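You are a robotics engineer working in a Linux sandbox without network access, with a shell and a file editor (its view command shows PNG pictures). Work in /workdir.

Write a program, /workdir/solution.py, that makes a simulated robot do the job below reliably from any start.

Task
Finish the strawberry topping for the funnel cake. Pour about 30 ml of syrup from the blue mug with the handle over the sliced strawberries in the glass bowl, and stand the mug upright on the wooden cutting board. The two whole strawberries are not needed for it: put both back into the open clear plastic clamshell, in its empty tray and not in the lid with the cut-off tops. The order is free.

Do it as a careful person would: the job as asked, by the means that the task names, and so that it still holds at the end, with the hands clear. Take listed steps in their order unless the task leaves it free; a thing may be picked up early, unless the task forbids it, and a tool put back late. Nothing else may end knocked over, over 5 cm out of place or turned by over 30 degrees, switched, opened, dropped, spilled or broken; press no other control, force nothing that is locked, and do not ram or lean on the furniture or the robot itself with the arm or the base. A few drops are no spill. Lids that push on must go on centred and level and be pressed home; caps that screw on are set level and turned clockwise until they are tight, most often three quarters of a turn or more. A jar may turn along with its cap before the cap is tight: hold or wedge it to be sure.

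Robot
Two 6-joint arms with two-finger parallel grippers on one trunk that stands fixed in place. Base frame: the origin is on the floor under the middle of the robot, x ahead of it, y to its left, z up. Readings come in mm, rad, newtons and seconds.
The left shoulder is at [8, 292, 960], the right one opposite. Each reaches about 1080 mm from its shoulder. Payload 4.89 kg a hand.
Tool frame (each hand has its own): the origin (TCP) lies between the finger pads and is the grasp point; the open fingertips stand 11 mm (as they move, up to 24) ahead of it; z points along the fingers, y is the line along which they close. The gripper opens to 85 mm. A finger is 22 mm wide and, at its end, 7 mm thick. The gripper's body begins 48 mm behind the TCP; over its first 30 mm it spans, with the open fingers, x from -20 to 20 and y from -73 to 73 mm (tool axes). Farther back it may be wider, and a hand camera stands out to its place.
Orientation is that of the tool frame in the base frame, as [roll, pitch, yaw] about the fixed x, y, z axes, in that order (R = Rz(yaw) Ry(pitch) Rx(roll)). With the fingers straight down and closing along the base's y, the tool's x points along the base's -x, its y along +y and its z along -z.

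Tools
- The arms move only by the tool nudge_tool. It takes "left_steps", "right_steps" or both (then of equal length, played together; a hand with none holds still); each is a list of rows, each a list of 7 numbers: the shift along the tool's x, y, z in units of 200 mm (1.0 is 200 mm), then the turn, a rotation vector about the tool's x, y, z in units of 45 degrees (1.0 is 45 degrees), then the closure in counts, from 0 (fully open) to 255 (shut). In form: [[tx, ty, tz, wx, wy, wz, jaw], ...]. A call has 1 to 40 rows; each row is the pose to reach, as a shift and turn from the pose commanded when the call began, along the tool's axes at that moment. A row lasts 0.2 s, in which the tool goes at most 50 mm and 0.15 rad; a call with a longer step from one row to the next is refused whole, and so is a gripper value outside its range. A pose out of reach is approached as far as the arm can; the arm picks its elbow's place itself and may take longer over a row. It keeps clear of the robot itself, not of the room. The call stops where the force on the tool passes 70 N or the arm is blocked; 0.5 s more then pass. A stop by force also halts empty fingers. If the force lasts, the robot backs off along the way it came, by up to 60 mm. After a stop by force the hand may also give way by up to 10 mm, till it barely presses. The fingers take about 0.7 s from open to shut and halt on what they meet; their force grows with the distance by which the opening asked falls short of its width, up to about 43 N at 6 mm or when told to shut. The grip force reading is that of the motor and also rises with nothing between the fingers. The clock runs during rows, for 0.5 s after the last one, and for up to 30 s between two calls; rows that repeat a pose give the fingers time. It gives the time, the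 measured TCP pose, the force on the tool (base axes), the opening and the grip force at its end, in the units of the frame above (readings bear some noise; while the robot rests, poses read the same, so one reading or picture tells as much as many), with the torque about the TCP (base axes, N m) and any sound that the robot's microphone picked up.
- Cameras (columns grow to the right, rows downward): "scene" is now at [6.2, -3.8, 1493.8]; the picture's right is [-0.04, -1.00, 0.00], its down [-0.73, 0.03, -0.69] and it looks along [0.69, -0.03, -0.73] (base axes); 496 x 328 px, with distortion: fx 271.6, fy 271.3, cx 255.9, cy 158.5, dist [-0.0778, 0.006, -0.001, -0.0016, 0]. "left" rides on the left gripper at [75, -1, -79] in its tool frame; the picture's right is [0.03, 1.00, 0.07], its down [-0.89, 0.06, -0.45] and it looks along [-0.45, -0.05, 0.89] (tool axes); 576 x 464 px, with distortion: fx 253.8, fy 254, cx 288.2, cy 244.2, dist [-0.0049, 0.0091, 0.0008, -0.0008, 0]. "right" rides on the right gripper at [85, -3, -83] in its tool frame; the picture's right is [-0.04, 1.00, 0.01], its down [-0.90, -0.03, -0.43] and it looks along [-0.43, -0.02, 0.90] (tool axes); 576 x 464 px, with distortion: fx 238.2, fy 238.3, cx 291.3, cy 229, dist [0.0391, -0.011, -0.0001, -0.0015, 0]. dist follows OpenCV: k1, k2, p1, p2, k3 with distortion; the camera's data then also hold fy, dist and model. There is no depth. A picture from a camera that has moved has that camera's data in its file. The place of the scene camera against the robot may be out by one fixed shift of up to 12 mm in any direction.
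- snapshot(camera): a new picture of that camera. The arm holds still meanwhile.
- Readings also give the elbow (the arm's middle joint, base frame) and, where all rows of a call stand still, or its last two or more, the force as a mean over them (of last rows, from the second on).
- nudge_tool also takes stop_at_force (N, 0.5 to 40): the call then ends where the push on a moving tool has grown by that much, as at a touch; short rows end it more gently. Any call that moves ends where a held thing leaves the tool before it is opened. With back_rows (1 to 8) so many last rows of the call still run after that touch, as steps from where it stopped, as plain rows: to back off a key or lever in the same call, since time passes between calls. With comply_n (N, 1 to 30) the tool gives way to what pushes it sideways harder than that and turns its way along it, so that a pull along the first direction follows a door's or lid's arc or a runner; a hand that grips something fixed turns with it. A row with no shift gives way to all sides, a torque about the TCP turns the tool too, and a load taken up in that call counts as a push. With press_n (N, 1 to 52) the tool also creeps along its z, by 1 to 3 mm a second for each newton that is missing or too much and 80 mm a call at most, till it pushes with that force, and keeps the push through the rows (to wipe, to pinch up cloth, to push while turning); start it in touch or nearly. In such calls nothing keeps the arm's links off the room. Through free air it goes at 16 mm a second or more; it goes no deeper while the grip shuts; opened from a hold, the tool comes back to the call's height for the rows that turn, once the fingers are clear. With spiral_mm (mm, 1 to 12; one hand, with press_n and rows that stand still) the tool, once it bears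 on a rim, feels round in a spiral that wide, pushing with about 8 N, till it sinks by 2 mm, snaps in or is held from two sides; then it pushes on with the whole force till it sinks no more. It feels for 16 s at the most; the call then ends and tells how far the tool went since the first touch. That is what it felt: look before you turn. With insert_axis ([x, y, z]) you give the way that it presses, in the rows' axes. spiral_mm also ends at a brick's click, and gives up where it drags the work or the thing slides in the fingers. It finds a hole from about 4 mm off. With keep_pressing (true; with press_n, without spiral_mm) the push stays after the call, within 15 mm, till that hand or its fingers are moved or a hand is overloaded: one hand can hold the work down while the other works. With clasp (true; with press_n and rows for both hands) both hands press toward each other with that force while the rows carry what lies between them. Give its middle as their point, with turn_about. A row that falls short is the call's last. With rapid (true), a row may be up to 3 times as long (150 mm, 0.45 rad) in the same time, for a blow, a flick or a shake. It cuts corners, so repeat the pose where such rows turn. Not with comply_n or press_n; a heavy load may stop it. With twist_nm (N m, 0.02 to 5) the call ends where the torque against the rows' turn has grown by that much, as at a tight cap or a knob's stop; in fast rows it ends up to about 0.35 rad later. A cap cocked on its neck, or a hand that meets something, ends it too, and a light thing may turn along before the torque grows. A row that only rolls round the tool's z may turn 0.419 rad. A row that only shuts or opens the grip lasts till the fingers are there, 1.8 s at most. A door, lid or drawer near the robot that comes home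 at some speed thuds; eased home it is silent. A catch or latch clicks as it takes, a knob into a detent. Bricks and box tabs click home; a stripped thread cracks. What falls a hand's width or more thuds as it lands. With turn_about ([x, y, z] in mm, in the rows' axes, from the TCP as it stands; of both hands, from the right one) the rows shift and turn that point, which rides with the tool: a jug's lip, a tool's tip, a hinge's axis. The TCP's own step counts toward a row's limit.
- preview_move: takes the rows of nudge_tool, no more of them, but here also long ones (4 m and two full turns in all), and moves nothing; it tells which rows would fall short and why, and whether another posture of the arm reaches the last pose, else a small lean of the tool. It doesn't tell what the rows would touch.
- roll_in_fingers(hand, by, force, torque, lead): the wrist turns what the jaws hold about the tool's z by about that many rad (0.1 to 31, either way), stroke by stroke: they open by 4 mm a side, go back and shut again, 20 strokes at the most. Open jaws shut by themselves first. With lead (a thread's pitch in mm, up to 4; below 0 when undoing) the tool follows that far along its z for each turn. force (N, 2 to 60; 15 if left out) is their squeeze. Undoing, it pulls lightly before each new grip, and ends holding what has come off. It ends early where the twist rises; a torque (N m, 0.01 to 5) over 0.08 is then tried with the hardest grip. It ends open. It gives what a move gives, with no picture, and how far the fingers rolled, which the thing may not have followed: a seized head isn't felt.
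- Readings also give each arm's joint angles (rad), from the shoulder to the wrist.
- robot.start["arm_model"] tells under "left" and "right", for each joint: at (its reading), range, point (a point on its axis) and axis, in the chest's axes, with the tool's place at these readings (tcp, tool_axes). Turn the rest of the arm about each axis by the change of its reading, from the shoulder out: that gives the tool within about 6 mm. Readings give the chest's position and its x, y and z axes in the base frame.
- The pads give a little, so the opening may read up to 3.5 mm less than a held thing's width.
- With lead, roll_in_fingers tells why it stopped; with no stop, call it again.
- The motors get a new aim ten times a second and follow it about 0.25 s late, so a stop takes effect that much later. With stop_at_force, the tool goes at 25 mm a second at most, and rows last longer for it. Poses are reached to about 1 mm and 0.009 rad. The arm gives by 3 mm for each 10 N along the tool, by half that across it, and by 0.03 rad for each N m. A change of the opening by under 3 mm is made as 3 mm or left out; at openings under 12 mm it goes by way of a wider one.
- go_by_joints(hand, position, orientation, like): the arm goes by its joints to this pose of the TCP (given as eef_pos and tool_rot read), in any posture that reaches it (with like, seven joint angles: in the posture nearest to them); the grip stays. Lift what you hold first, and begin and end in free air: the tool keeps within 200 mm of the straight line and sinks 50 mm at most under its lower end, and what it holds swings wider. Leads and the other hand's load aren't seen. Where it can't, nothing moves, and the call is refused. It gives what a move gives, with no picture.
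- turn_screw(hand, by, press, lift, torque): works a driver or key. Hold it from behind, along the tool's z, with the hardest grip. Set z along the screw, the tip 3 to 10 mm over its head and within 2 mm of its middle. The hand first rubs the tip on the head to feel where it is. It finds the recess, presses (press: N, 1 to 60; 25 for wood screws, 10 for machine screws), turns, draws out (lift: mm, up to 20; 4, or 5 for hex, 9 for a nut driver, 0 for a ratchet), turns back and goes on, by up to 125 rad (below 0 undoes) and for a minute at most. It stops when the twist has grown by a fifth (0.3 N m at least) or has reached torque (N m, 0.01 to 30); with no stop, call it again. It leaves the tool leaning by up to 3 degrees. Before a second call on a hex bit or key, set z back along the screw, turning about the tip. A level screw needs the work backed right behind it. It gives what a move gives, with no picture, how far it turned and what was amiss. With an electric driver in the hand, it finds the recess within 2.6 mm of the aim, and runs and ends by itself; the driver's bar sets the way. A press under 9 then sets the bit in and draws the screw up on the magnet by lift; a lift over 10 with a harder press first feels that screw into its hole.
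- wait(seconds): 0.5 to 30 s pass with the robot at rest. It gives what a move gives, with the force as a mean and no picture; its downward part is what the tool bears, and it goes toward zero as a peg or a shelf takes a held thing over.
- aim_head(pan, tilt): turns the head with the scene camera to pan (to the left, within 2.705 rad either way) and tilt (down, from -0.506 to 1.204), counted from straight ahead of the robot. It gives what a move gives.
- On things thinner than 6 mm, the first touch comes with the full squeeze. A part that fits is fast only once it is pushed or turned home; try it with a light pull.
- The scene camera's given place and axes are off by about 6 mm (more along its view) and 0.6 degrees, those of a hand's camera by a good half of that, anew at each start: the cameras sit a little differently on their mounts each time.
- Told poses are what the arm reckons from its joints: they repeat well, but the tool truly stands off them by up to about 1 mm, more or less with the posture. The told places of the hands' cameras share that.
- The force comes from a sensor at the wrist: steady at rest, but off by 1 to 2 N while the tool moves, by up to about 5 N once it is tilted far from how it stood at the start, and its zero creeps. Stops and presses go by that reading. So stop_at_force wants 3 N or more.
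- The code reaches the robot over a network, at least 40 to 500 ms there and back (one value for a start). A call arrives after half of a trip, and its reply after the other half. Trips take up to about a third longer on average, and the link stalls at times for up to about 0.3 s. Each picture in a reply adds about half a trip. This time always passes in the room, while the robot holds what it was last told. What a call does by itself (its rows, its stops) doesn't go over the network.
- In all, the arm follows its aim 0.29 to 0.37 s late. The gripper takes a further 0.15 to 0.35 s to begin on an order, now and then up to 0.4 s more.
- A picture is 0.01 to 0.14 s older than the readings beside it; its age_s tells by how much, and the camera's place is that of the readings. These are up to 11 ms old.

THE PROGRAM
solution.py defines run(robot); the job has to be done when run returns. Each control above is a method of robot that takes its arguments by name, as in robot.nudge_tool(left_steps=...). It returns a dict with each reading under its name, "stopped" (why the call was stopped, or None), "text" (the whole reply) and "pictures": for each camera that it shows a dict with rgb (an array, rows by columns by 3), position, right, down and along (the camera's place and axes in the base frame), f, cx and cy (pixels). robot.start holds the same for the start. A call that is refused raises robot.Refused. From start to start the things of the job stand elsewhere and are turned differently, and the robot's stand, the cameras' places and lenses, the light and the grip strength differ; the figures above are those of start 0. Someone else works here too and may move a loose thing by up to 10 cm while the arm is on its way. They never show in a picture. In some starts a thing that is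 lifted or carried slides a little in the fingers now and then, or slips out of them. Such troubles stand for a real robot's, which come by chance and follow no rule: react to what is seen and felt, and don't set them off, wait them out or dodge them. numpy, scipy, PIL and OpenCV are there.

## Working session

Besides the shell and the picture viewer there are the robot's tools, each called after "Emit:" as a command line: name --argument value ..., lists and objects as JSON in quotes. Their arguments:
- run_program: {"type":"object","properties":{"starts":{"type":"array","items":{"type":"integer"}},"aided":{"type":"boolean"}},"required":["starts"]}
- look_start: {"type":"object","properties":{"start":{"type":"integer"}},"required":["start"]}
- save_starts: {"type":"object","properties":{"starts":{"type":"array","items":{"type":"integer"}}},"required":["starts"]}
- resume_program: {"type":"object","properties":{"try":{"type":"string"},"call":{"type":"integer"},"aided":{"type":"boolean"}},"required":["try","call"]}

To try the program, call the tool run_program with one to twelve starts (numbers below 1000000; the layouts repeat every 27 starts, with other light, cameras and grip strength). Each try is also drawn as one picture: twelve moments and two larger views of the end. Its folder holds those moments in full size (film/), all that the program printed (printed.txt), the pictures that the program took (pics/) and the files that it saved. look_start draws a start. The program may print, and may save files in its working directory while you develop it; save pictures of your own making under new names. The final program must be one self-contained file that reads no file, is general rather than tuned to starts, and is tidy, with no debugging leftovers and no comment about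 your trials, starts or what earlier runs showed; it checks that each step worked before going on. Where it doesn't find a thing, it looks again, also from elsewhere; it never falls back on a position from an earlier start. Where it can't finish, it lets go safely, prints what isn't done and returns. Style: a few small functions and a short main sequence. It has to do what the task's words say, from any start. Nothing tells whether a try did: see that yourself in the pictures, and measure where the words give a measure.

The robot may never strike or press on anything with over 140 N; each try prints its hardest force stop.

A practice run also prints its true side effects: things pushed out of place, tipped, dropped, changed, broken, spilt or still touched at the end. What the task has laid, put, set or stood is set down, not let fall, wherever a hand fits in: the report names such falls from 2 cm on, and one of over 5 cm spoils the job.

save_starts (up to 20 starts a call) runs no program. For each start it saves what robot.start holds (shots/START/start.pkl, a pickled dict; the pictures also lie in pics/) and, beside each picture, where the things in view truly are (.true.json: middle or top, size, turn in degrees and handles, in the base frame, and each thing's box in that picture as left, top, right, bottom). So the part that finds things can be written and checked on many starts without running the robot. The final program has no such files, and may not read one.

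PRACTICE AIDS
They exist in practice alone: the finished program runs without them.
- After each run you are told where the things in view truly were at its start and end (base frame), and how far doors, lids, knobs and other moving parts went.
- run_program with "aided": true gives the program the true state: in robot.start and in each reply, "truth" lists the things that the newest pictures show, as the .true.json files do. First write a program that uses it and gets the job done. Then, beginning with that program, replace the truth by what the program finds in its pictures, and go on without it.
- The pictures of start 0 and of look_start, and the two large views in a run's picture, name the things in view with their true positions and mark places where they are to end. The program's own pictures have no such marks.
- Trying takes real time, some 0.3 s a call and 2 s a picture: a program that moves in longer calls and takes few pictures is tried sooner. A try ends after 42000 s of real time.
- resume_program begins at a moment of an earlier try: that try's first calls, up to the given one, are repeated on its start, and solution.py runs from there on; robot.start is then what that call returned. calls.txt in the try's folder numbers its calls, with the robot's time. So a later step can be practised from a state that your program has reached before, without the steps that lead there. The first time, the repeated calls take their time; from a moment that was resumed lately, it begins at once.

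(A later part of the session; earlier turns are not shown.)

View /workdir/runs/015_start61/film.png

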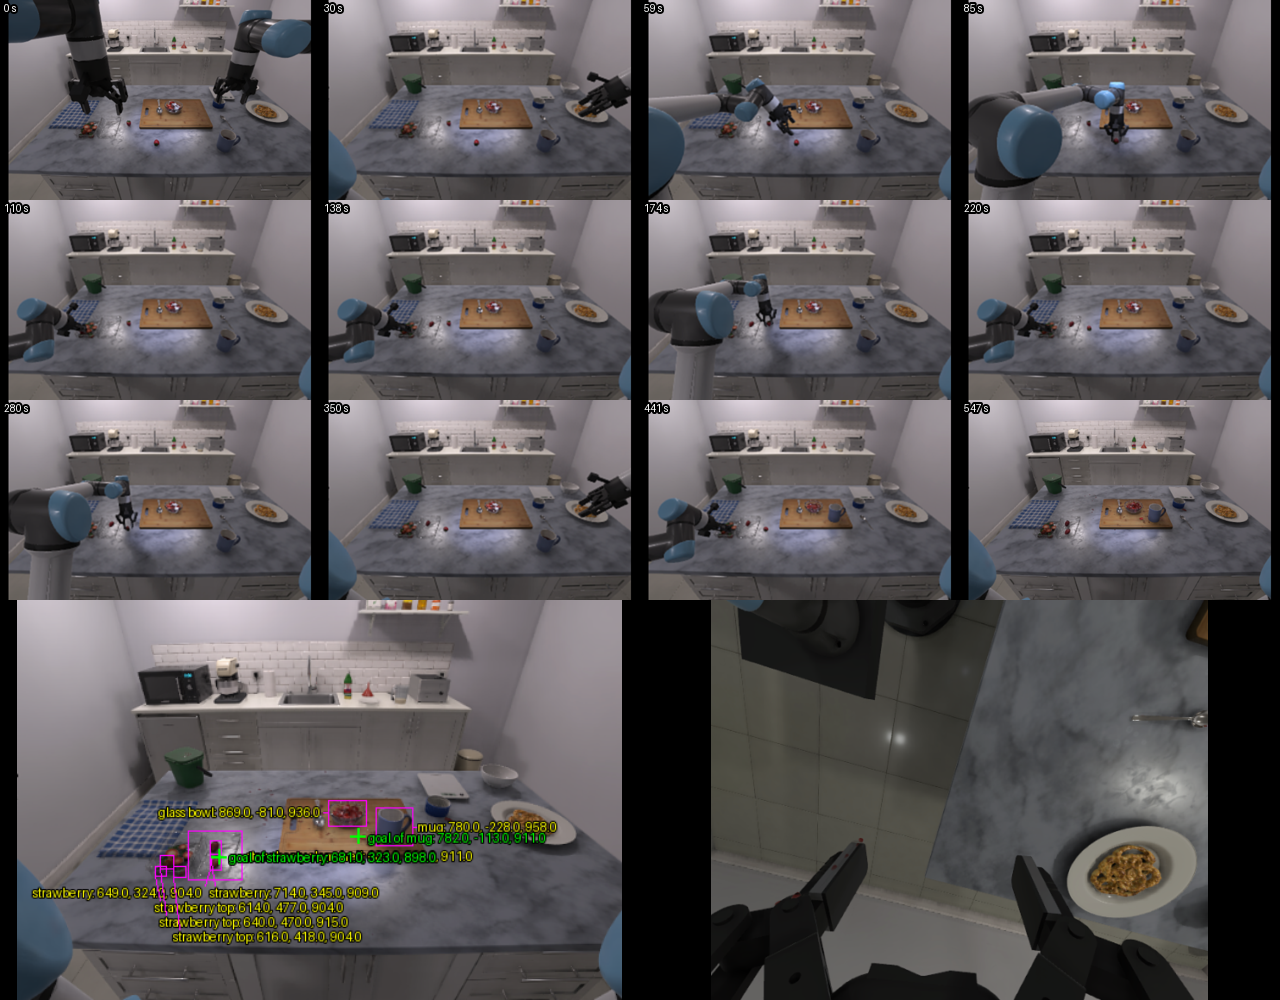

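```bash
cd /workdir && ls && wc -l src/* && cat src/a_head* src/b_mug*
```

```text
dev
pics
runs
shots
solution.py
src
start0
  152 src/a_head.py
  113 src/b_mug.py
  114 src/c_things.py
  114 src/d_arm.py
  253 src/e_pour.py
  228 src/f_pack.py
  974 total
"""Strawberry topping: pack the berries, pour syrup into the bowl, stand the mug on the board.

The left hand packs the strawberries; the right hand pours, and gauges the amount from the
syrup's level in its camera. Lengths are in mm and angles in rad, in the base frame.
"""
from types import SimpleNamespace

import cv2
import numpy as np
from scipy import ndimage
from scipy.optimize import least_squares
from scipy.spatial.transform import Rotation

POUR_ML = 30.0
ENOUGH_ML = 24.0                      # with less than this in the bowl, more is added
BERRIES = 2

# Sizes of the things.
COUNTER = 900.0                       # a kitchen counter's usual height; the true one is felt
MUG_HEIGHT = 95.0
MUG_RADIUS = 39.0
MUG_GLAZE = 38.4                      # radius at which the pale rim meets the blue outside
MUG_BORE = 35.1                       # inner radius
MUG_DEPTH = 88.0
BOARD_HEIGHT = 18.0
BOWL_HEIGHT = 50.0
BOWL_RADIUS = 63.0
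TRAY_RIM = np.array([59.5, 91.5])     # half of its width and length
TRAY_FLOOR = np.array([47.5, 80.0])
TRAY_RIBS = (-50, -25, 0, 25, 50)
TRAY_DEPTH = 33.0
LID_OFFSET = 125.0                    # from the middle of the tray to that of the open lid

# How the hands hold them.
LEAN = np.radians(35)                 # of the fingers, at which the camera looks straight down
SLANT = np.radians(55)                # of the hand against its arm, for looking and pouring
STRAIGHT = 0.08                       # the least slant that the wrist allows
FINGERTIPS = 11.0                     # ahead of the TCP, when open
MUG_GRIP = 24.0                       # TCP below the rim
BERRY_GRIP = 29.0                     # TCP above the counter
BERRY_SQUEEZE = 2.2                   # N; enough to hold a strawberry, too little to dent it
LIP_BACK = 15.0                       # lip before the middle of the bowl
CLEARANCE = 25.0                      # mug above the rim of the bowl
POUR_STEP = 0.003                     # tilt in each row while the syrup runs

LOOKOUTS = [(x, y) for x in (500, 800) for y in (-380, -130, 130, 380)]
UP = np.array([0.0, 0.0, 1.0])


class Trouble(Exception):
    """A step did not work out."""


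# ---------------------------------------------------------------- geometry

def heading(angle):
    return np.stack([np.cos(angle), np.sin(angle), np.zeros_like(angle)], -1)


def azimuth(v):
    return np.arctan2(v[1], v[0])


def wrap(angle):
    return (angle + np.pi) % (2 * np.pi) - np.pi


def turn(rotvec):
    return Rotation.from_rotvec(rotvec).as_matrix()


def at_height(p, z):
    return np.array([p[0], p[1], z], float)


def apart(a, b):
    """Distance in the horizontal plane."""
    return np.linalg.norm(np.asarray(a)[..., :2] - np.asarray(b)[..., :2], axis=-1)


def circle(n):
    return heading(np.arange(n) * 2 * np.pi / n)


def grid(centre, half, step):
    """Points of a horizontal square, indexed by x and y."""
    s = np.arange(-half, half + step / 2, step)
    return centre + np.stack(np.meshgrid(s, s, [0.0], indexing="ij"), -1)[:, :, 0]


def tool_axes(toward, lean=LEAN):
    """Fingers down, then leaning toward an azimuth, with the camera on top."""
    return turn(UP * toward) @ turn([0, -lean, 0]) @ np.diag([1.0, -1, -1])


# ---------------------------------------------------------------- pictures

class View:
    """A colour-balanced picture with its camera's geometry."""

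    def __init__(self, picture, gains=1.0):
        self.rgb = np.ascontiguousarray(picture["rgb"] * gains, np.float32)
        self.eye = np.array(picture["position"], float)
        self.axes = np.array([picture[k] for k in ("right", "down", "along")], float)
        self.matrix = np.array([[picture["f"], 0, picture["cx"]],
                                [0, picture.get("fy", picture["f"]), picture["cy"]], [0, 0, 1]])
        self.dist = np.array(picture.get("dist", np.zeros(5)), float)

    def pixels(self, points):
        q = (points - self.eye) @ self.axes.T
        depth = np.maximum(q[..., 2], 1e-3)
        x, y = q[..., 0] / depth, q[..., 1] / depth
        k1, k2, p1, p2, k3 = self.dist
        r2 = np.minimum(x * x + y * y, 4.0)
        radial = 1 + r2 * (k1 + r2 * (k2 + r2 * k3))
        bent = np.stack([x * radial + 2 * p1 * x * y + p2 * (r2 + 2 * x * x),
                         y * radial + 2 * p2 * x * y + p1 * (r2 + 2 * y * y)], -1)
        uv = bent * np.diag(self.matrix)[:2] + self.matrix[:2, 2]
        return np.where((r2 < 4.0)[..., None], uv, -1000.0)

    def rays(self, uv):
        flat = cv2.undistortPoints(np.array(uv, float).reshape(-1, 1, 2), self.matrix, self.dist)
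        rays = np.c_[flat[:, 0], np.ones(len(flat))] @ self.axes
        return rays.reshape(np.shape(uv)[:-1] + (3,))

    def meet(self, rays, point, normal=UP):
        """Where rays meet the plane through a point."""
        return self.eye + rays * ((point - self.eye) @ normal / (rays @ normal))[..., None]

    def sample(self, image, points):
        """Values of a one-channel image at points of the room; nan outside the picture."""
        uv = self.pixels(points)
        return ndimage.map_coordinates(np.asarray(image, np.float32), [uv[..., 1], uv[..., 0]],
                                       order=1, cval=np.nan)

    def without(self, point, radius):
        """The view with a thing in the hand blanked out."""
        sight = (point - self.eye) / np.linalg.norm(point - self.eye)
        ring = self.pixels(point + radius * np.cross(sight, circle(24) @ self.axes))
        cv2.fillConvexPoly(self.rgb, ring.astype(np.int32), (0, 0, 0))
        return self


def colour_gains(picture):
    """Gains that make the stone counter grey."""
    view = View(picture)
    stone = grid(np.array([650.0, 0.0, COUNTER]), 250, 10) * [1, 2.4, 1]
    rgb = np.stack([view.sample(view.rgb[..., k], stone).ravel() for k in range(3)], -1)
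    rgb = rgb[rgb[:, 1] > np.nanmedian(rgb[:, 1]) * 0.8] + 1
    return np.median(rgb.mean(1, keepdims=True) / rgb, axis=0)


# ---------------------------------------------------------------- seeing the mug

def volume(depth):
    """Millilitres in the upright mug when the syrup stands this far below the rim."""
    return np.pi * MUG_BORE ** 2 * (MUG_DEPTH - depth) / 1000


def brim_tilt(millilitres):
    """The tilt at which so much syrup just comes up to the lip."""
    def held(tilt):
        x = np.clip(1 - np.linspace(0, MUG_DEPTH, 1000) / np.tan(tilt) / MUG_BORE, -1, 1)
        return np.mean(np.arccos(x) - x * np.sqrt(1 - x * x)) / np.pi * volume(0)

    tilts = np.radians(np.arange(80, 5, -0.5))
    return np.interp(millilitres, [held(tilt) for tilt in tilts], tilts)


def dark_pools(view, rim_z):
    """Middles of the dark patches that could be syrup in a mug, the largest first."""
    green = cv2.GaussianBlur(view.rgb[..., 1], (0, 0), 1.0)
    dark = ndimage.binary_opening(green < 0.3 * np.percentile(green, 70), iterations=2)
    labels, count = ndimage.label(dark)
    pools = []
    for blob in (labels == k + 1 for k in range(count)):
        rows, cols = np.nonzero(blob)
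        if blob[[0, -1]].any() or blob[:, [0, -1]].any():
            continue
        points = view.meet(view.rays(np.c_[cols, rows]), UP * (rim_z - MUG_DEPTH / 2))
        hull = cv2.convexHull(points[:, :2].astype(np.float32))
        middle, sides, _ = cv2.minAreaRect(hull)
        if min(sides) > 15 and 40 < max(sides) < 105:
            pools.append((min(sides), at_height(middle, rim_z - MUG_DEPTH / 2)))
    return [middle for _, middle in sorted(pools, key=lambda pool: -pool[0])]


def syrup_edge(view, pool):
    """Rays to the line where the dark syrup meets the pale wall."""
    light = (view.rgb[..., 1] / 255) ** 2.2
    radii = np.arange(10, 62, 0.1)
    points = []
    for direction in circle(120):
        profile = view.sample(light, pool + radii[:, None] * direction)
        dark = np.median(profile[:100])
        lit = np.flatnonzero(profile > dark + 0.15 * (np.nanpercentile(profile, 85) - dark))
        if len(lit) == 0 or not 50 < lit[0] < len(radii) - 50:
            continue
        part = profile[lit[0] - 25:lit[0] + 35]
        half = (part[:10].mean() + part[-10:].mean()) / 2
        points.append(pool + radii[lit[0] - 25 + np.sum(part < half)] * direction)
    return np.reshape(points, (-1, 3)) - view.eye


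def rim_edge(view, pool, rim_z):
    """Rays to the line where the pale rim meets the blue glaze."""
    red = np.log(view.rgb[..., 0] + 10)
    around = circle(120)

    def fall(points, directions):
        step = view.sample(red, points - 0.7 * directions) - view.sample(red, points + 0.7 * directions)
        return np.nan_to_num(step)

    middles = grid(at_height(pool, rim_z), 10, 1.0).reshape(-1, 1, 1, 3)
    heights = np.arange(-22, 22.1, 2.0).reshape(1, -1, 1, 1)
    centres = middles + heights * UP
    score = np.clip(fall(centres + MUG_GLAZE * around[::3], around[::3]), -0.25, 0.25).mean(-1)
    centre = centres.reshape(-1, 3)[score.argmax()]
    near = centre + np.arange(-1.5, 1.51, 0.05)[:, None, None] * around + MUG_GLAZE * around
    steps = ndimage.gaussian_filter1d(fall(near, around), 3, axis=0)
    points = near[steps.argmax(0), np.arange(len(around))]
    return points[steps.max(0) > 0.08] - view.eye


def fit_mug(view, pool, rim_z):
    """The mug's rim, axis and depth to the syrup, from a picture that looks down into it."""
    syrup = syrup_edge(view, pool)
    if len(syrup) < 70:
        return None
    rim = rim_edge(view, pool, rim_z)

    def unpack(x):
        axis = np.array([x[3], x[4], 100.0])
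        return x[:3], axis / np.linalg.norm(axis), x[5]

    def misfit(x):
        top, axis, depth = unpack(x)
        shore = view.meet(syrup, top - depth * axis) - top
        return np.r_[np.linalg.norm(view.meet(rim, top, axis) - top, axis=1) - MUG_GLAZE,
                     np.linalg.norm(np.cross(shore, axis), axis=1) - MUG_BORE]

    fit = least_squares(misfit, [pool[0], pool[1], rim_z, 0, 0, MUG_DEPTH / 2], loss="soft_l1")
    fit = least_squares(misfit, fit.x, loss="cauchy", f_scale=0.2)
    close = np.abs(fit.fun) < 0.6
    top, axis, depth = unpack(fit.x)
    if min(close[:len(rim)].sum(), close[len(rim):].sum()) < 55 or not 5 < depth < MUG_DEPTH + 5:
        return None
    note('fit_mug', top, np.degrees(axis[:2]), round(depth, 2), close[:len(rim)].sum(), close[len(rim):].sum())  # DBG
    return SimpleNamespace(top=top, axis=axis, depth=depth, handle=handle_azimuth(view, top))


def handle_azimuth(view, top):
    """Where a narrow blue bar stands out from the mug."""
    rgb = np.log(cv2.GaussianBlur(view.rgb, (0, 0), 1.0) + 10)
    blue = rgb[..., 2] - rgb[..., :2].mean(-1)
    out = circle(180)[:, None, :]
    bar = top + out * np.arange(48, 68, 2.0)[:, None] - 15 * UP

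    def strip(*offsets):
        return np.mean([view.sample(blue, bar + s * np.cross(UP, out)) for s in offsets], axis=(0, 2))

    score = np.nan_to_num(strip(-4, 0, 4) - np.maximum(strip(10, 13), strip(-10, -13)))
    return azimuth(out[score.argmax(), 0])
```

```bash
cd /workdir && cat src/c_things* src/d_arm*
```

```text
# ---------------------------------------------------------------- seeing the other things

def colours(view):
    """Masks of strawberry red, of fruit with its leaves, and of wood."""
    r, g, b = np.moveaxis(cv2.GaussianBlur(view.rgb, (0, 0), 0.8), -1, 0)
    hue = np.degrees(np.arctan2(np.sqrt(3) * (g - b), 2 * r - g - b))
    coloured = np.maximum(r, g) > 1.3 * b + 7
    tan = hue[coloured & (hue > 19) & (r > g)]
    red_limit = np.clip(np.median(tan) - 12, 15, 22) if len(tan) > 5000 else 22
    red = (r > 1.35 * g + 6) & (r > 1.2 * b) & (hue < red_limit)
    labels, _ = ndimage.label(coloured & (r > g) & ~red)
    wood = (labels > 0) & (np.bincount(labels.ravel())[labels] > 1000)
    return red, red | coloured & ~wood, wood


def patches(view, mask, z, join):
    """Outlines of a mask on the plane at a height, with gaps of up to join bridged."""
    plan = grid(np.array([800.0, 50.0, z]), 650, 1.5)
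    inside = view.sample(mask, plan) > 0.5
    labels, _ = ndimage.label(ndimage.distance_transform_edt(~inside, 1.5) <= join / 2)
    found = []
    for label, box in enumerate(ndimage.find_objects(labels), 1):
        points = plan[box][(labels[box] == label) & inside[box]]
        hull = cv2.convexHull(points[:, :2].astype(np.float32))
        m = cv2.moments(hull)
        if m["m00"] > 150:
            spread, axes = np.linalg.eigh([[m["mu20"], m["mu11"]], [m["mu11"], m["mu02"]]])
            width, length = 4 * np.sqrt(spread / m["m00"])
            found.append(SimpleNamespace(
                middle=np.array([m["m10"] / m["m00"], m["m01"] / m["m00"], z]), hull=hull, points=points,
                area=len(points) * 1.5 ** 2, width=width, length=length, along=azimuth(axes[:, 1])))
    return sorted(found, key=lambda patch: -patch.area)


def fruit(view, z, join=8):
    """The patches of strawberry, with their leaves."""
    red, whole, _ = colours(view)
    return [patch for patch in patches(view, whole, z, join)
            if patch.width > 17 and view.sample(red, patch.points).mean() > 0.12]


def heaps(view, z):
    """Middles of the heaps of strawberry pieces."""
    return [patch.middle for patch in fruit(view, z, 24)
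            if patch.area > 2400 and patch.width > 55 and patch.length < 200]


def berries(view, counter):
    """The single strawberries: patches of their size that belong to no heap."""
    piles = heaps(view, counter + 18)
    return [patch for patch in fruit(view, counter + 18) if patch.width < 42 and patch.length < 62
            and all(apart(patch.middle, pile) > 80 for pile in piles)]


def bare_wood(view, z):
    """The points of the cutting board, each with the bare room around it."""
    wood = ndimage.binary_closing(colours(view)[2], iterations=2)
    boards = [patch for patch in patches(view, wood, z, 3) if 220 < patch.width < 450 and patch.length < 650]
    if not boards:
        return None
    plan = grid(boards[0].middle, 260, 2.0)
    room = ndimage.distance_transform_edt(view.sample(wood, plan) > 0.5, 2.0)
    note('board', boards[0].middle, boards[0].width, boards[0].length, room.max())  # DBG
    return SimpleNamespace(middle=boards[0].middle, hull=boards[0].hull, points=plan[room > 0], room=room[room > 0])


def inset(board, p):
    """How far a point lies inside the board's edge; below 0 outside."""
    return cv2.pointPolygonTest(board.hull, (float(p[0]), float(p[1])), True)


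def outline(half):
    """Points along the straight sides of a rectangle."""
    corners = np.array([[1, 1], [-1, 1], [-1, -1], [1, -1], [1, 1]]) * half
    return np.concatenate([np.linspace(a, b, 40)[4:-4] for a, b in zip(corners, corners[1:])])


def line_scores(view, centre, lines, yaws, slack):
    """How well a flat figure lies on thin bright lines, for each yaw and each shift in mm."""
    reach, size = 220 + slack, 2 * slack + 1
    grey = cv2.GaussianBlur(np.log(view.rgb.mean(-1) + 10), (0, 0), 0.6)
    plan = np.nan_to_num(view.sample(grey, grid(centre, reach, 1.0)))
    ridges = np.clip(plan - ndimage.median_filter(plan, 9), -0.05, 0.05)
    scores = np.zeros((len(yaws), size, size), np.float32)
    for score, yaw in zip(scores, yaws):
        for i, j in np.rint(lines @ turn(UP * yaw)[:2, :2].T + reach - slack).astype(int):
            score += ridges[i:i + size, j:j + size]
    return scores


def find_tray(view, tops, counter):
    """The clear tray beside the lid that holds the tops, from the glints along its edges."""
    ribs = [[x, y] for x in np.linspace(-30, 30, 16) for y in TRAY_RIBS]
    floor = np.r_[outline(TRAY_FLOOR), ribs] - [LID_OFFSET, 0]
    rims = np.r_[outline(TRAY_RIM), outline(TRAY_RIM) - [LID_OFFSET, 0]]
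    yaws, slack = np.radians(np.arange(360)), 35
    scores = np.max([line_scores(view, at_height(tops, z), floor, yaws, slack)
                     + line_scores(view, at_height(tops, z + TRAY_DEPTH), rims, yaws, slack)
                     for z in counter + np.array([-4, 1, 6])], axis=0)
    scores = (scores - scores.mean()) / (scores.std() + 1e-6)
    k, i, j = np.unravel_index(scores.argmax(), scores.shape)
    rival = scores[np.abs(wrap(yaws - yaws[k])) > 0.3].max()
    note('tray score', scores.max(), rival)  # DBG
    if scores.max() < max(8.5, 1.2 * rival):
        return None
    lid = at_height(tops, counter) + [i - slack, j - slack, 0]
    return SimpleNamespace(middle=lid - LID_OFFSET * heading(yaws[k]), lid=lid, axes=turn(UP * yaws[k]))


def within(points, middle, axes, half):
    """Which points lie over a rectangle."""
    return np.all(np.abs((points - middle) @ axes)[..., :2] < half, axis=-1)


# ---------------------------------------------------------------- the arms

class Arm:
    """One arm, moved through poses (position, axes) in the base frame."""

    def __init__(self, robot, side):
        self.robot, self.side, self.jaw = robot, side, 0
        self.inward = 1 if side == "right" else -1
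        self.base = np.array(robot.start["arm_model"][side]["point"][0], float)
        self.read(robot.start)
        picture = robot.start["pictures"][side]
        self.gains = colour_gains(picture)
        self.camera = (picture["position"] - self.p) @ self.R
        self.camera_error = np.zeros(3)
        self.rest = None              # the pose at which the thing in the hand can be left

    def read(self, reply):
        self.p = np.array(reply[self.side + "_eef_pos"], float)
        self.R = Rotation.from_euler("xyz", reply[self.side + "_tool_rot"]).as_matrix()
        self.gap = reply[self.side + "_finger_gap"]
        self.squeeze = reply[self.side + "_gripper_force"]

    def toward(self, p, slant=0.0):
        """The azimuth from the arm's base to a point, turned inward by a slant."""
        return azimuth(p - self.base) + self.inward * slant

    def holds(self):
        return self.rest is not None and self.squeeze > 0.8 and self.gap > 15

    def steps(self, poses):
        rows = [[*(p - self.p) @ self.R / 200, *Rotation.from_matrix(self.R.T @ R).as_rotvec() * 4 / np.pi]
                for p, R in poses]
        return {self.side + "_steps": [[*map(float, row), self.jaw] for row in rows]}

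    def line(self, p, R=None, step=40.0):
        """Poses along a straight line; the hand turns the way round that its wrist allows."""
        R = self.R if R is None else R
        first, last = (wrap(azimuth(axes[:, 1]) + np.pi / 2 - 2 * self.inward) for axes in (self.R, R))
        swing = UP * (last - first)
        tip = Rotation.from_matrix((turn(swing) @ self.R).T @ R).as_rotvec()
        count = 1 + int(max(np.linalg.norm(p - self.p) / step, (abs(swing[2]) + np.linalg.norm(tip)) / 0.12))
        return [(self.p + k * (p - self.p), turn(k * swing) @ self.R @ turn(k * tip))
                for k in np.arange(1, count + 1) / count]

    def play(self, poses, **options):
        """Moves through the poses; returns why the arm was stopped, if it was."""
        for k in range(0, len(poses), 40):
            reply = self.robot.nudge_tool(**self.steps(poses[k:k + 40]), **options)
            self.read(reply)
            note(self.side, 'at', self.p, 'err', self.p - poses[k:k + 40][-1][0], self.gap, self.squeeze, reply[self.side + '_joint angles'], reply[self.side + '_force'], reply['stopped'])  # DBG
            if reply["stopped"]:
                if "left the tool" in reply["stopped"]:
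                    self.rest = None
                return reply["stopped"]
        return None

    def follow(self, poses):
        stopped = self.play(poses)
        if stopped or np.linalg.norm(self.p - poses[-1][0]) > 10:
            raise Trouble(stopped or "a place is out of reach")

    def go(self, p, R=None, step=40.0):
        self.follow(self.line(p, R, step))

    def lower(self, z, force=4.0, step=2.0):
        """Sinks to a height, or till the hand touches something; tells whether it did."""
        return self.play(self.line(at_height(self.p, z), step=step), stop_at_force=force) is not None

    def reaches(self, p, R):
        poses = self.line(p, R)[::-3][::-1]
        return "fall short" not in self.robot.preview_move(**self.steps(poses))["text"]

    def open_to(self, *gaps):
        """Moves the fingers to each opening in turn."""
        jaws = [int(np.clip(round(3 * (85 - gap)), 0, 255)) for gap in gaps]
        self.jaw = jaws[-1]
        rows = [[0.0] * 6 + [jaw] for jaw in jaws for _ in range(2)]
        self.read(self.robot.nudge_tool(**{self.side + "_steps": rows}))
        note(self.side, 'jaw', np.array(gaps), self.gap, self.squeeze)  # DBG

    def look(self):
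        view = View(self.robot.snapshot(camera=self.side)["pictures"][self.side], self.gains)
        view.eye -= self.R @ self.camera_error
        return view

    def can_look_from(self, eye, R):
        return eye[0] > 320 and abs(eye[1] - self.base[1]) < 600 and self.reaches(eye - R @ self.camera, R)

    def look_from(self, eye, R):
        self.go(eye - R @ self.camera, R)
        return self.look()

    def survey(self, counter, first):
        """Views from high above the counter, beginning nearest to a point."""
        for x, y in sorted(LOOKOUTS, key=lambda place: apart(place, first)):
            eye = np.array([x, y, counter + 420])
            R = tool_axes(self.toward(eye, SLANT))
            if self.can_look_from(eye, R):
                yield self.look_from(eye, R)

    def set_down(self, opening):
        """Lowers the thing in the hand onto its resting place, lets go and rises."""
        p, R = self.rest
        self.go(at_height(p, max(self.p[2], p[2] + 15)), R, step=20)
        self.lower(p[2] + 10, step=5)
        self.lower(p[2] - 10, step=1.5)
        self.open_to(opening)
        self.rest = None
        self.go(self.p + 70 * UP, step=12)

    def park(self):
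        self.play(self.line(np.array([400, -600 * self.inward, COUNTER + 350]), tool_axes(1.8 * self.inward, 0)))
```

```bash
cd /workdir && cat src/e_pour* src/f_pack*
```

```text
# ---------------------------------------------------------------- the board and the mug

def see_bowl(view, near, counter):
    """The middle of the bowl's rim, from the slices nearest to a point."""
    board = counter + BOARD_HEIGHT
    slices = [heap for heap in heaps(view, board + 35) if apart(heap, near) < 180]
    if not slices:
        raise Trouble("the bowl is not in sight")
    return at_height(min(slices, key=lambda heap: apart(heap, near)), board + BOWL_HEIGHT)


def find_board(arm, job):
    """Finds the board, then looks at the whole of it and at the bowl on it."""
    for survey in arm.survey(job.counter, (800, -130)):
        seen = bare_wood(survey, job.counter + BOARD_HEIGHT)
        if seen:
            toward = arm.toward(seen.middle, 0.2)
            view = arm.look_from(seen.middle + 460 * UP - 170 * heading(toward), tool_axes(toward))
            job.board = bare_wood(view, job.counter + BOARD_HEIGHT) or seen
            job.bowl = see_bowl(view, job.board.middle, job.counter)
            return
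    raise Trouble("the cutting board is not in sight")


def free_spot(arm, job):
    """A place for the mug on the near side of the board, clear of its edges and of all on it."""
    board = job.board
    room = np.minimum(board.room, apart(board.points, job.bowl) - BOWL_RADIUS - 15)
    if room.max() < MUG_RADIUS + 5:
        raise Trouble("the board has no room for the mug")
    near_side = board.middle - 140 * heading(arm.toward(board.middle))
    merit = np.minimum(room, 78) - 0.15 * apart(board.points, near_side)
    return board.points[np.where(room < MUG_RADIUS + 5, -np.inf, merit).argmax()]


def feel_counter(arm, spot):
    """The counter's height, from a touch on the board."""
    R = tool_axes(arm.toward(spot, SLANT), 0)
    arm.go(spot + 150 * UP, R)
    arm.go(spot + 45 * UP, R)
    if not arm.lower(spot[2] - 25) or abs(arm.p[2] - FINGERTIPS - spot[2]) > 25:
        raise Trouble("the board was not felt where it was seen")
    counter = arm.p[2] - FINGERTIPS - BOARD_HEIGHT
    arm.go(spot + 150 * UP)
    note('counter', counter, 'spot', spot)  # DBG
    return counter


def mug_in(view, near):
    """The mug in a view from above, given roughly where the middle of its rim is."""
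    pools = sorted(dark_pools(view, near[2]), key=lambda pool: apart(pool, near))
    return next(filter(None, (fit_mug(view, pool, near[2]) for pool in pools[:3])), None)


def see_mug(arm, near):
    """The mug below the camera, and the view that shows it."""
    for _ in range(2):
        view = arm.look()
        mug = mug_in(view, near)
        if mug and apart(mug.top, near) < 20:
            return mug, view
    raise Trouble("the mug is not where it was")


def find_mug(arm, job):
    rim = job.counter + MUG_HEIGHT
    for view in arm.survey(job.counter, job.mug.top if job.mug else arm.base):
        for pool in dark_pools(view, rim):
            eye, R = at_height(pool, rim + 210), tool_axes(arm.toward(pool, SLANT))
            note('pool', pool)  # DBG
            if arm.can_look_from(eye, R):
                mug = mug_in(arm.look_from(eye, R), at_height(pool, rim))
                if mug:
                    return mug
    raise Trouble("no upright mug with syrup is in sight")


def look_around(arm, job):
    """find the board, the bowl and the mug"""
    find_board(arm, job)
    job.counter = feel_counter(arm, free_spot(arm, job))
    job.mug = find_mug(arm, job)


# ---------------------------------------------------------------- pouring

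def grip_slant(arm, mug):
    """The slant nearest to that for pouring at which the handle is clear of fingers and lip."""
    slants = np.arange(0.25, 3.0, 0.02)
    handle = np.degrees(wrap(mug.handle - arm.toward(mug.top, slants)))
    slants = slants[(np.abs(handle + 25) < 15) | (np.abs(handle) > 140)]
    return slants[np.abs(slants - SLANT).argmin()]


def look_into_mug(arm, top, toward):
    arm.go(top + 42 * UP - 20 * heading(toward), tool_axes(toward))
    return see_mug(arm, top)[0]


def calibrate_camera(arm, top, slant):
    """Two headings over the mug tell the error in the camera's given place from the mug's place."""
    arm.camera_error = np.zeros(3)
    first = look_into_mug(arm, top, arm.toward(top, slant + (1.7 if slant < 1.95 else -1.7)))
    first_R = arm.R
    second = look_into_mug(arm, top, arm.toward(top, slant))
    error = np.linalg.solve(np.r_[(arm.R - first_R)[:2], arm.R[2:]], second.top - at_height(first.top, top[2]))
    note('camera error', error)  # DBG
    if np.linalg.norm((arm.R @ error)[:2]) > 10:
        raise Trouble("the mug has been moved")
    arm.camera_error = error


def pick_mug(arm, job):
    """Grips the mug below its rim; returns its rim's middle and its axis as the hand sees them."""
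    on_board = inset(job.board, job.mug.top) > 0
    slant = grip_slant(arm, job.mug)
    top = at_height(job.mug.top, job.counter + BOARD_HEIGHT * on_board + MUG_HEIGHT)
    if not on_board:
        calibrate_camera(arm, top, slant)
    mug = look_into_mug(arm, top, arm.toward(top, slant))
    top, job.syrup = at_height(mug.top, top[2]), volume((mug.depth + job.mug.depth) / 2)
    arm.go(top + 25 * UP, tool_axes(arm.toward(top, slant)), step=5)
    arm.lower(top[2] - MUG_GRIP, force=6, step=4)
    if arm.p[2] > top[2] - MUG_GRIP + 4:
        raise Trouble("a finger met the mug")
    see_mug(arm, top)
    arm.open_to(0)
    if abs(arm.gap - 2 * MUG_RADIUS) > 5:
        raise Trouble("the fingers missed the mug")
    arm.rest = arm.p, arm.R
    mug, _ = see_mug(arm, top)
    return SimpleNamespace(top=(mug.top - arm.p) @ arm.R, axis=mug.axis @ arm.R)


def check_grip(arm, grip):
    """The held mug: its rim's middle in tool axes, the turn that levels it, and if it sits firm."""
    mug, view = see_mug(arm, arm.p + arm.R @ grip.top)
    top, sag = (mug.top - arm.p) @ arm.R, np.cross(mug.axis @ arm.R, grip.axis)[1]
    note('grip', top - grip.top, np.degrees(sag), 'ml', volume(mug.depth))  # DBG
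    return SimpleNamespace(top=top, level=turn([0, sag if abs(sag) > 0.02 else 0, 0]),
                           firm=np.linalg.norm(top - grip.top) < 12 and abs(sag) < 0.12,
                           syrup=volume(mug.depth), view=view.without(mug.top, MUG_RADIUS))


def check_bowl(view, job):
    bowl = see_bowl(view, job.bowl, job.counter)
    note('bowl', bowl, bowl - job.bowl)  # DBG
    if apart(bowl, job.bowl) > 25:
        raise Trouble("the bowl has been moved")
    return bowl


def mug_pose(held, top, toward, tip=np.zeros(3)):
    """The hand's pose that puts the middle of the mug's rim at a point."""
    R = turn(tip) @ tool_axes(toward) @ held.level
    return top - R @ held.top, R


def beside_bowl(arm, bowl):
    """Where the mug's foot is held before and after pouring, with the bowl in sight."""
    return bowl + CLEARANCE * UP - 155 * heading(arm.toward(bowl, SLANT - 0.35))


def carry_to_bowl(arm, job, grip):
    """Carries the mug low over the counter, and raises it at the board if it still sits firm."""
    R = tool_axes(arm.toward(job.bowl, SLANT))
    end = beside_bowl(arm, job.bowl) + (MUG_HEIGHT - MUG_GRIP) * UP
    way = np.linspace(arm.p, at_height(end, arm.p[2]), 80)
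    edge = next((p for p in way if inset(job.board, p) > -MUG_RADIUS - 30), way[-1])
    arm.go(arm.p + 15 * UP, step=5)
    arm.go(arm.p + 20 * UP, R, step=10)
    arm.go(edge + 35 * UP, R, step=20)
    arm.rest = edge, R
    if not check_grip(arm, grip).firm:
        raise Trouble("the mug slid in the fingers")
    arm.go(at_height(edge, end[2]), R, step=15)
    arm.go(end, R, step=20)


def pour_path(arm, job, held, side, tilts):
    """Poses that bring the lip from beside the bowl to low over it as the mug tilts."""
    toward = arm.toward(job.bowl, SLANT)
    way = heading(toward + side)
    first, last = beside_bowl(arm, job.bowl) + MUG_RADIUS * way, job.bowl - LIP_BACK * way
    poses = []
    for tilt in tilts:
        tip = np.cross(UP, way) * tilt
        lip = first + (last - first) * min(tilt / (brim_tilt(job.syrup) - 0.15), 1)
        wall = min(MUG_HEIGHT, (BOWL_RADIUS - LIP_BACK) / max(np.sin(tilt), 0.01))
        lip[2] = job.bowl[2] + CLEARANCE + max(wall * np.cos(tilt), 26)
        poses.append(mug_pose(held, lip - turn(tip) @ way * MUG_RADIUS, toward, tip))
    return poses


def pour(arm, job, held):
    """Tips the mug slowly till it holds the amount asked for less than at first, and rights it."""
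    brim = brim_tilt(job.syrup)
    ready, tilt = brim - 0.15, brim_tilt(job.full - POUR_ML) + 0.003 + 0.008 * job.portions
    for side in np.radians([58, 70]):
        def path(*tilts):
            return pour_path(arm, job, held, side, tilts)
        if all(arm.reaches(*pose) for pose in path(ready, tilt)):
            break
    else:
        raise Trouble("the bowl is out of reach")
    back = path(*np.arange(tilt, ready, -0.02), *np.linspace(ready, 0, 16))
    try:
        arm.follow(path(*np.linspace(0, ready, 16)))
        check_bowl(arm.look().without(arm.p + arm.R @ held.top, MUG_RADIUS), job)
        note('bowl at ready', 'side', side, 'brim', np.degrees(brim), 'tilt', np.degrees(tilt))  # DBG
        job.portions += 1
        arm.follow(path(*np.arange(ready, brim - 0.03, 0.015), *np.arange(brim - 0.03, tilt, POUR_STEP), *[tilt] * 12))
    finally:
        arm.play(back[np.argmin([np.linalg.norm(R - arm.R) for _, R in back]):])


def stand_mug(arm, job, held):
    """Stands the mug on its spot, and sees that it is upright and how much it holds."""
    top, toward = job.spot + MUG_HEIGHT * UP, arm.toward(job.bowl, SLANT)
    arm.rest = mug_pose(held, top, toward)
    arm.set_down(85)
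    arm.go(top + 42 * UP - 20 * heading(toward), tool_axes(toward))
    job.mug, _ = see_mug(arm, top)
    job.syrup = volume(job.mug.depth)
    if abs(job.mug.top[2] - top[2]) > 8 or job.mug.axis[2] < np.cos(0.1):
        job.spot = None
        raise Trouble("the mug does not stand flat on the board")


def serve_syrup(arm, job):
    """pour the syrup and stand the mug on the board"""
    find_board(arm, job)
    job.mug = find_mug(arm, job)
    if job.spot is None or apart(job.spot, job.mug.top) > 25:
        job.spot = free_spot(arm, job)
    grip = pick_mug(arm, job)
    if not job.portions:
        job.full = job.syrup
    carry_to_bowl(arm, job, grip)
    held = check_grip(arm, grip)
    job.bowl = check_bowl(held.view, job)
    for _ in range(3):
        if held.firm and job.full - job.syrup < ENOUGH_ML:
            pour(arm, job, held)
            held = check_grip(arm, grip)
            job.syrup = held.syrup
            check_bowl(held.view, job)
    stand_mug(arm, job, held)
    if job.full - job.syrup < ENOUGH_ML:
        raise Trouble(f"only {job.full - job.syrup:.0f} ml are poured so far")
    print(f"Poured {job.full - job.syrup:.0f} ml; the mug stands on the board.")

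# ---------------------------------------------------------------- packing the strawberries

def look_past_berry(arm):
    view = arm.look()
    return view.without(arm.p + 12 * arm.R[:, 2], 30) if arm.rest else view


def see_tray(arm, near, counter):
    """The clamshell near a point, with the strawberries that lie in its tray."""
    for back, height, slant in ((130, 250, STRAIGHT), (100, 290, 0.5), (170, 220, 0.3)):
        R = tool_axes(arm.toward(near, slant))
        distance = min(apart(near, arm.base) - back, 970)
        eye = at_height(arm.base + distance * heading(arm.toward(near)), counter + height)
        arm.go(eye - R @ arm.camera, R)
        view = look_past_berry(arm)
        for tops in sorted(heaps(view, counter + 20), key=lambda heap: apart(heap, near))[:1]:
            tray = find_tray(view, tops, counter)
            if tray:
                tray.berries = [patch for patch in fruit(view, counter + 18)
                                if within(patch.middle, tray.middle, tray.axes, TRAY_RIM)]
                tray.count = sum(1 + (patch.width * patch.length > 1900) for patch in tray.berries)
                note('tray', tray.middle, np.degrees(azimuth(tray.axes[:, 0])), [(b.middle, b.area, b.width, b.length) for b in tray.berries])  # DBG
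                return tray
    return None


def find_clamshell(arm, job):
    tray = job.tray and see_tray(arm, (job.tray.middle + job.tray.lid) / 2, job.counter)
    if tray:
        return tray
    for view in arm.survey(job.counter, (800, 380)):
        for heap in heaps(view, job.counter + 20):
            note('heap', heap)  # DBG
            if apart(heap, job.bowl) > 150 and abs(heap[1] - arm.base[1]) < 550:
                tray = see_tray(arm, heap, job.counter)
                if tray:
                    return tray
    raise Trouble("the clamshell is not in sight")


def loose_berries(view, job, near):
    """The strawberries clear of clamshell, bowl and mug, the nearest to a point first."""
    loose = [berry for berry in berries(view, job.counter)
             if apart(berry.middle, job.bowl) > 160 and apart(berry.middle, job.mug.top) > 125
             and not any(within(berry.middle, half, job.tray.axes, TRAY_RIM) for half in (job.tray.middle, job.tray.lid))]
    return sorted(loose, key=lambda berry: apart(berry.middle, near))


def find_berry(arm, job):
    """A strawberry outside the clamshell, and a view from straight above it."""
    for survey in arm.survey(job.counter, (500, 130)):
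        for seen in loose_berries(survey, job, survey.eye):
            note('seen berry', seen.middle, seen.area, seen.width, seen.length)  # DBG
            eye, R = at_height(seen.middle, job.counter + 230), tool_axes(arm.toward(seen.middle, SLANT))
            if arm.can_look_from(eye, R):
                view = arm.look_from(eye, R)
                for berry in loose_berries(view, job, eye)[:1]:
                    if apart(berry.middle, eye) < 40:
                        return berry, view
    raise Trouble("no further strawberry is in sight")


def berry_grips(arm, job, berry, view):
    """Tool axes for taking a strawberry across its length, those with most room first."""
    red, _, wood = colours(view)
    around = grid(berry.middle, 90, 3.0)
    rims = [half + np.pad(outline(TRAY_RIM), ((0, 0), (0, 1))) @ job.tray.axes.T
            for half in (job.tray.middle, job.tray.lid)]
    others = np.concatenate([around[(view.sample(red | wood, around) > 0.5) & (apart(around, berry.middle) > 28)], *rims])

    def cost(slant):
        toward = arm.toward(berry.middle, slant)
        room = min(apart(others, berry.middle + side * heading(toward + np.pi / 2)).min() for side in (-38, 38))
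        askew = abs(np.sin(toward - berry.along)) * (berry.length > 1.15 * berry.width)
        return 2 * abs(slant - SLANT) + 60 * askew - min(room, 30)

    slants = sorted(STRAIGHT + np.arange(0.0, np.pi, 0.05), key=cost)
    note('berry', berry.middle, berry.width, berry.length, np.degrees(berry.along), 'slant', slants[0], cost(slants[0]))  # DBG
    return [tool_axes(arm.toward(berry.middle, slant), lean)
            for slant, lean in ((slants[0], 0.3), (slants[0], 0), (STRAIGHT, 0.5))]


def grip_gently(arm, width):
    """Closes by a millimetre at a time, each from a wider opening, as the jaws make no small moves."""
    for gap in np.arange(width + 3, 19, -1.0):
        arm.open_to(gap + 5, gap)
        if arm.squeeze > BERRY_SQUEEZE:
            return
    raise Trouble("the fingers missed the strawberry")


def pick_berry(arm, job):
    berry, view = find_berry(arm, job)
    above = at_height(berry.middle, job.counter + 85)
    R = next((R for R in berry_grips(arm, job, berry, view) if arm.reaches(above + 30 * UP, R)), None)
    if R is None:
        raise Trouble("a strawberry is out of reach")
    above -= at_height(12 * R[:, 2], 0)
    arm.go(above + 30 * UP, R)
    arm.open_to(56)
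    arm.go(above, R, step=10)
    below = [seen for seen in berries(arm.look(), job.counter) if apart(seen.middle, berry.middle) < 13]
    if not below:
        raise Trouble("the strawberry is not where it was")
    arm.lower(job.counter + BERRY_GRIP, step=3)
    if arm.p[2] > job.counter + BERRY_GRIP + 5:
        raise Trouble("a finger met something beside the strawberry")
    grip_gently(arm, np.ptp(below[0].points @ R[:, 1]))
    arm.rest = arm.p, arm.R
    arm.go(arm.p + 12 * UP, step=4)
    if not arm.holds():
        raise Trouble("the strawberry slipped out")
    arm.go(above + 30 * UP, R, step=15)


def rim_lift(tray, p, R):
    """How much higher than at this pose the half-open hand clears the tray's rim."""
    corners = np.array([[11, 31, 23], [12, 38, -14], [20, 55, -30], [20, 68, -48], [20, 68, -78], [38, 40, -90]])
    edge = np.concatenate([np.linspace(a, b, 8) for a, b in zip(corners, corners[1:])])
    hand = p + np.concatenate([edge * [x, y, 1] for x in (-1, 1) for y in (-1, 1)]) @ R.T
    outside = hand[~within(hand, tray.middle, tray.axes, TRAY_FLOOR)]
    return np.max(tray.middle[2] + TRAY_DEPTH + 6 - outside[:, 2], initial=0.0)


def way_out(p, R):
    """The two points by which the hand leaves the tray."""
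    return p + 25 * UP, p + 25 * UP - 60 * R[:, 2]


def berry_place(arm, tray):
    """The pose for laying a strawberry in the tray, with the hand as steep as its reach allows."""
    spots = [tray.middle + tray.axes @ [x, y, 0] for x in (-12, 0, 12) for y in range(-45, 46, 15)]
    far_end = max((tray.middle + tray.axes[:, 1] * y for y in (-30, 30)), key=lambda end: apart(end, arm.base))
    leans = list(np.radians([10, 20, 30, 35, 40, 45, 50, 55, 60]))
    options = []
    for spot in sorted(spots, key=lambda spot: apart(spot, arm.base)):
        while leans:
            R = tool_axes(arm.toward(spot, STRAIGHT), leans[0])
            p = at_height(spot - 12 * R[:, 2], spot[2] + BERRY_GRIP + 3)
            if all(arm.reaches(q + 5 * heading(arm.toward(spot)), R) for q in way_out(p, R)):
                lift = rim_lift(tray, p, R)
                crowding = sum(max(0, 65 - apart(spot, berry.middle)) for berry in tray.berries)
                wish = apart(spot, tray.middle if tray.berries else far_end)
                options.append((2 * lift + crowding + 0.3 * wish, p + lift * UP, R))
                note('option', (spot - tray.middle) @ tray.axes, np.degrees(leans[0]), lift, options[-1][0])  # DBG
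                break
            leans.pop(0)
    if not options:
        raise Trouble("the tray is out of reach")
    return min(options, key=lambda option: option[0])[1:]


def lay_berry(arm, tray):
    p, R = berry_place(arm, tray)
    above, outside = way_out(p, R)
    arm.go(outside, R, step=25)
    if not arm.holds():
        raise Trouble("the strawberry slipped out")
    tops = heaps(look_past_berry(arm), tray.middle[2] + 20)
    if any(within(heap, tray.middle, tray.axes, TRAY_RIM + 20) for heap in tops):
        raise Trouble("the clamshell has been moved")
    arm.go(above, R, step=12)
    arm.lower(p[2], force=3.5, step=1.5)
    arm.open_to(arm.gap + 16)
    arm.rest = None
    arm.go(above, R, step=8)
    arm.go(outside, R, step=15)
    arm.open_to(85)


def pack_berries(arm, job):
    """put both whole strawberries into the clamshell's tray"""
    job.tray = find_clamshell(arm, job)
    while min(job.taken, job.tray.count) < BERRIES:
        before = min(job.tray.count, BERRIES - 1)
        pick_berry(arm, job)
        job.taken += 1
        job.tray = find_clamshell(arm, job)
        lay_berry(arm, job.tray)
        job.tray = find_clamshell(arm, job)
        if job.tray.count <= before:
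            raise Trouble("a strawberry did not stay in the tray")
    print("Both strawberries lie in the tray.")


# ---------------------------------------------------------------- the job

def let_go(arm):
    """Sets down what the hand still holds, opens it and lifts it clear."""
    arm.read(arm.robot.wait(seconds=0.5))
    try:
        if arm.holds():
            arm.set_down(arm.gap + 16)
    except (Trouble, arm.robot.Refused):
        arm.lower(arm.p[2] - 150)
    arm.rest = None
    arm.open_to(arm.gap + 14)
    arm.play(arm.line(at_height(arm.p, max(arm.p[2], COUNTER + 180)), step=15))
    arm.open_to(85)


def attempt(step, arm, job, tries=3):
    """Repeats a step till it has worked, takes the arm out of the way and tells whether it has."""
    done = False
    while tries and not done:
        tries -= 1
        try:
            step(arm, job)
            done = True
        except (Trouble, arm.robot.Refused) as trouble:
            print("Trouble:", trouble)
            note('TROUBLE', trouble)  # DBG
            let_go(arm)
    arm.park()
    return done


def run(robot):
    left, right = Arm(robot, "left"), Arm(robot, "right")
    job = SimpleNamespace(counter=COUNTER, board=None, bowl=None, mug=None, spot=None, tray=None,
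                          full=None, syrup=None, portions=0, taken=0)
    steps = [(pack_berries, left), (serve_syrup, right)]
    left.park()
    if attempt(look_around, right, job):
        for _ in range(3):
            steps = [(step, arm) for step, arm in steps if not attempt(step, arm, job)]
    for step, _ in steps:
        print("Not done:", step.__doc__)
```

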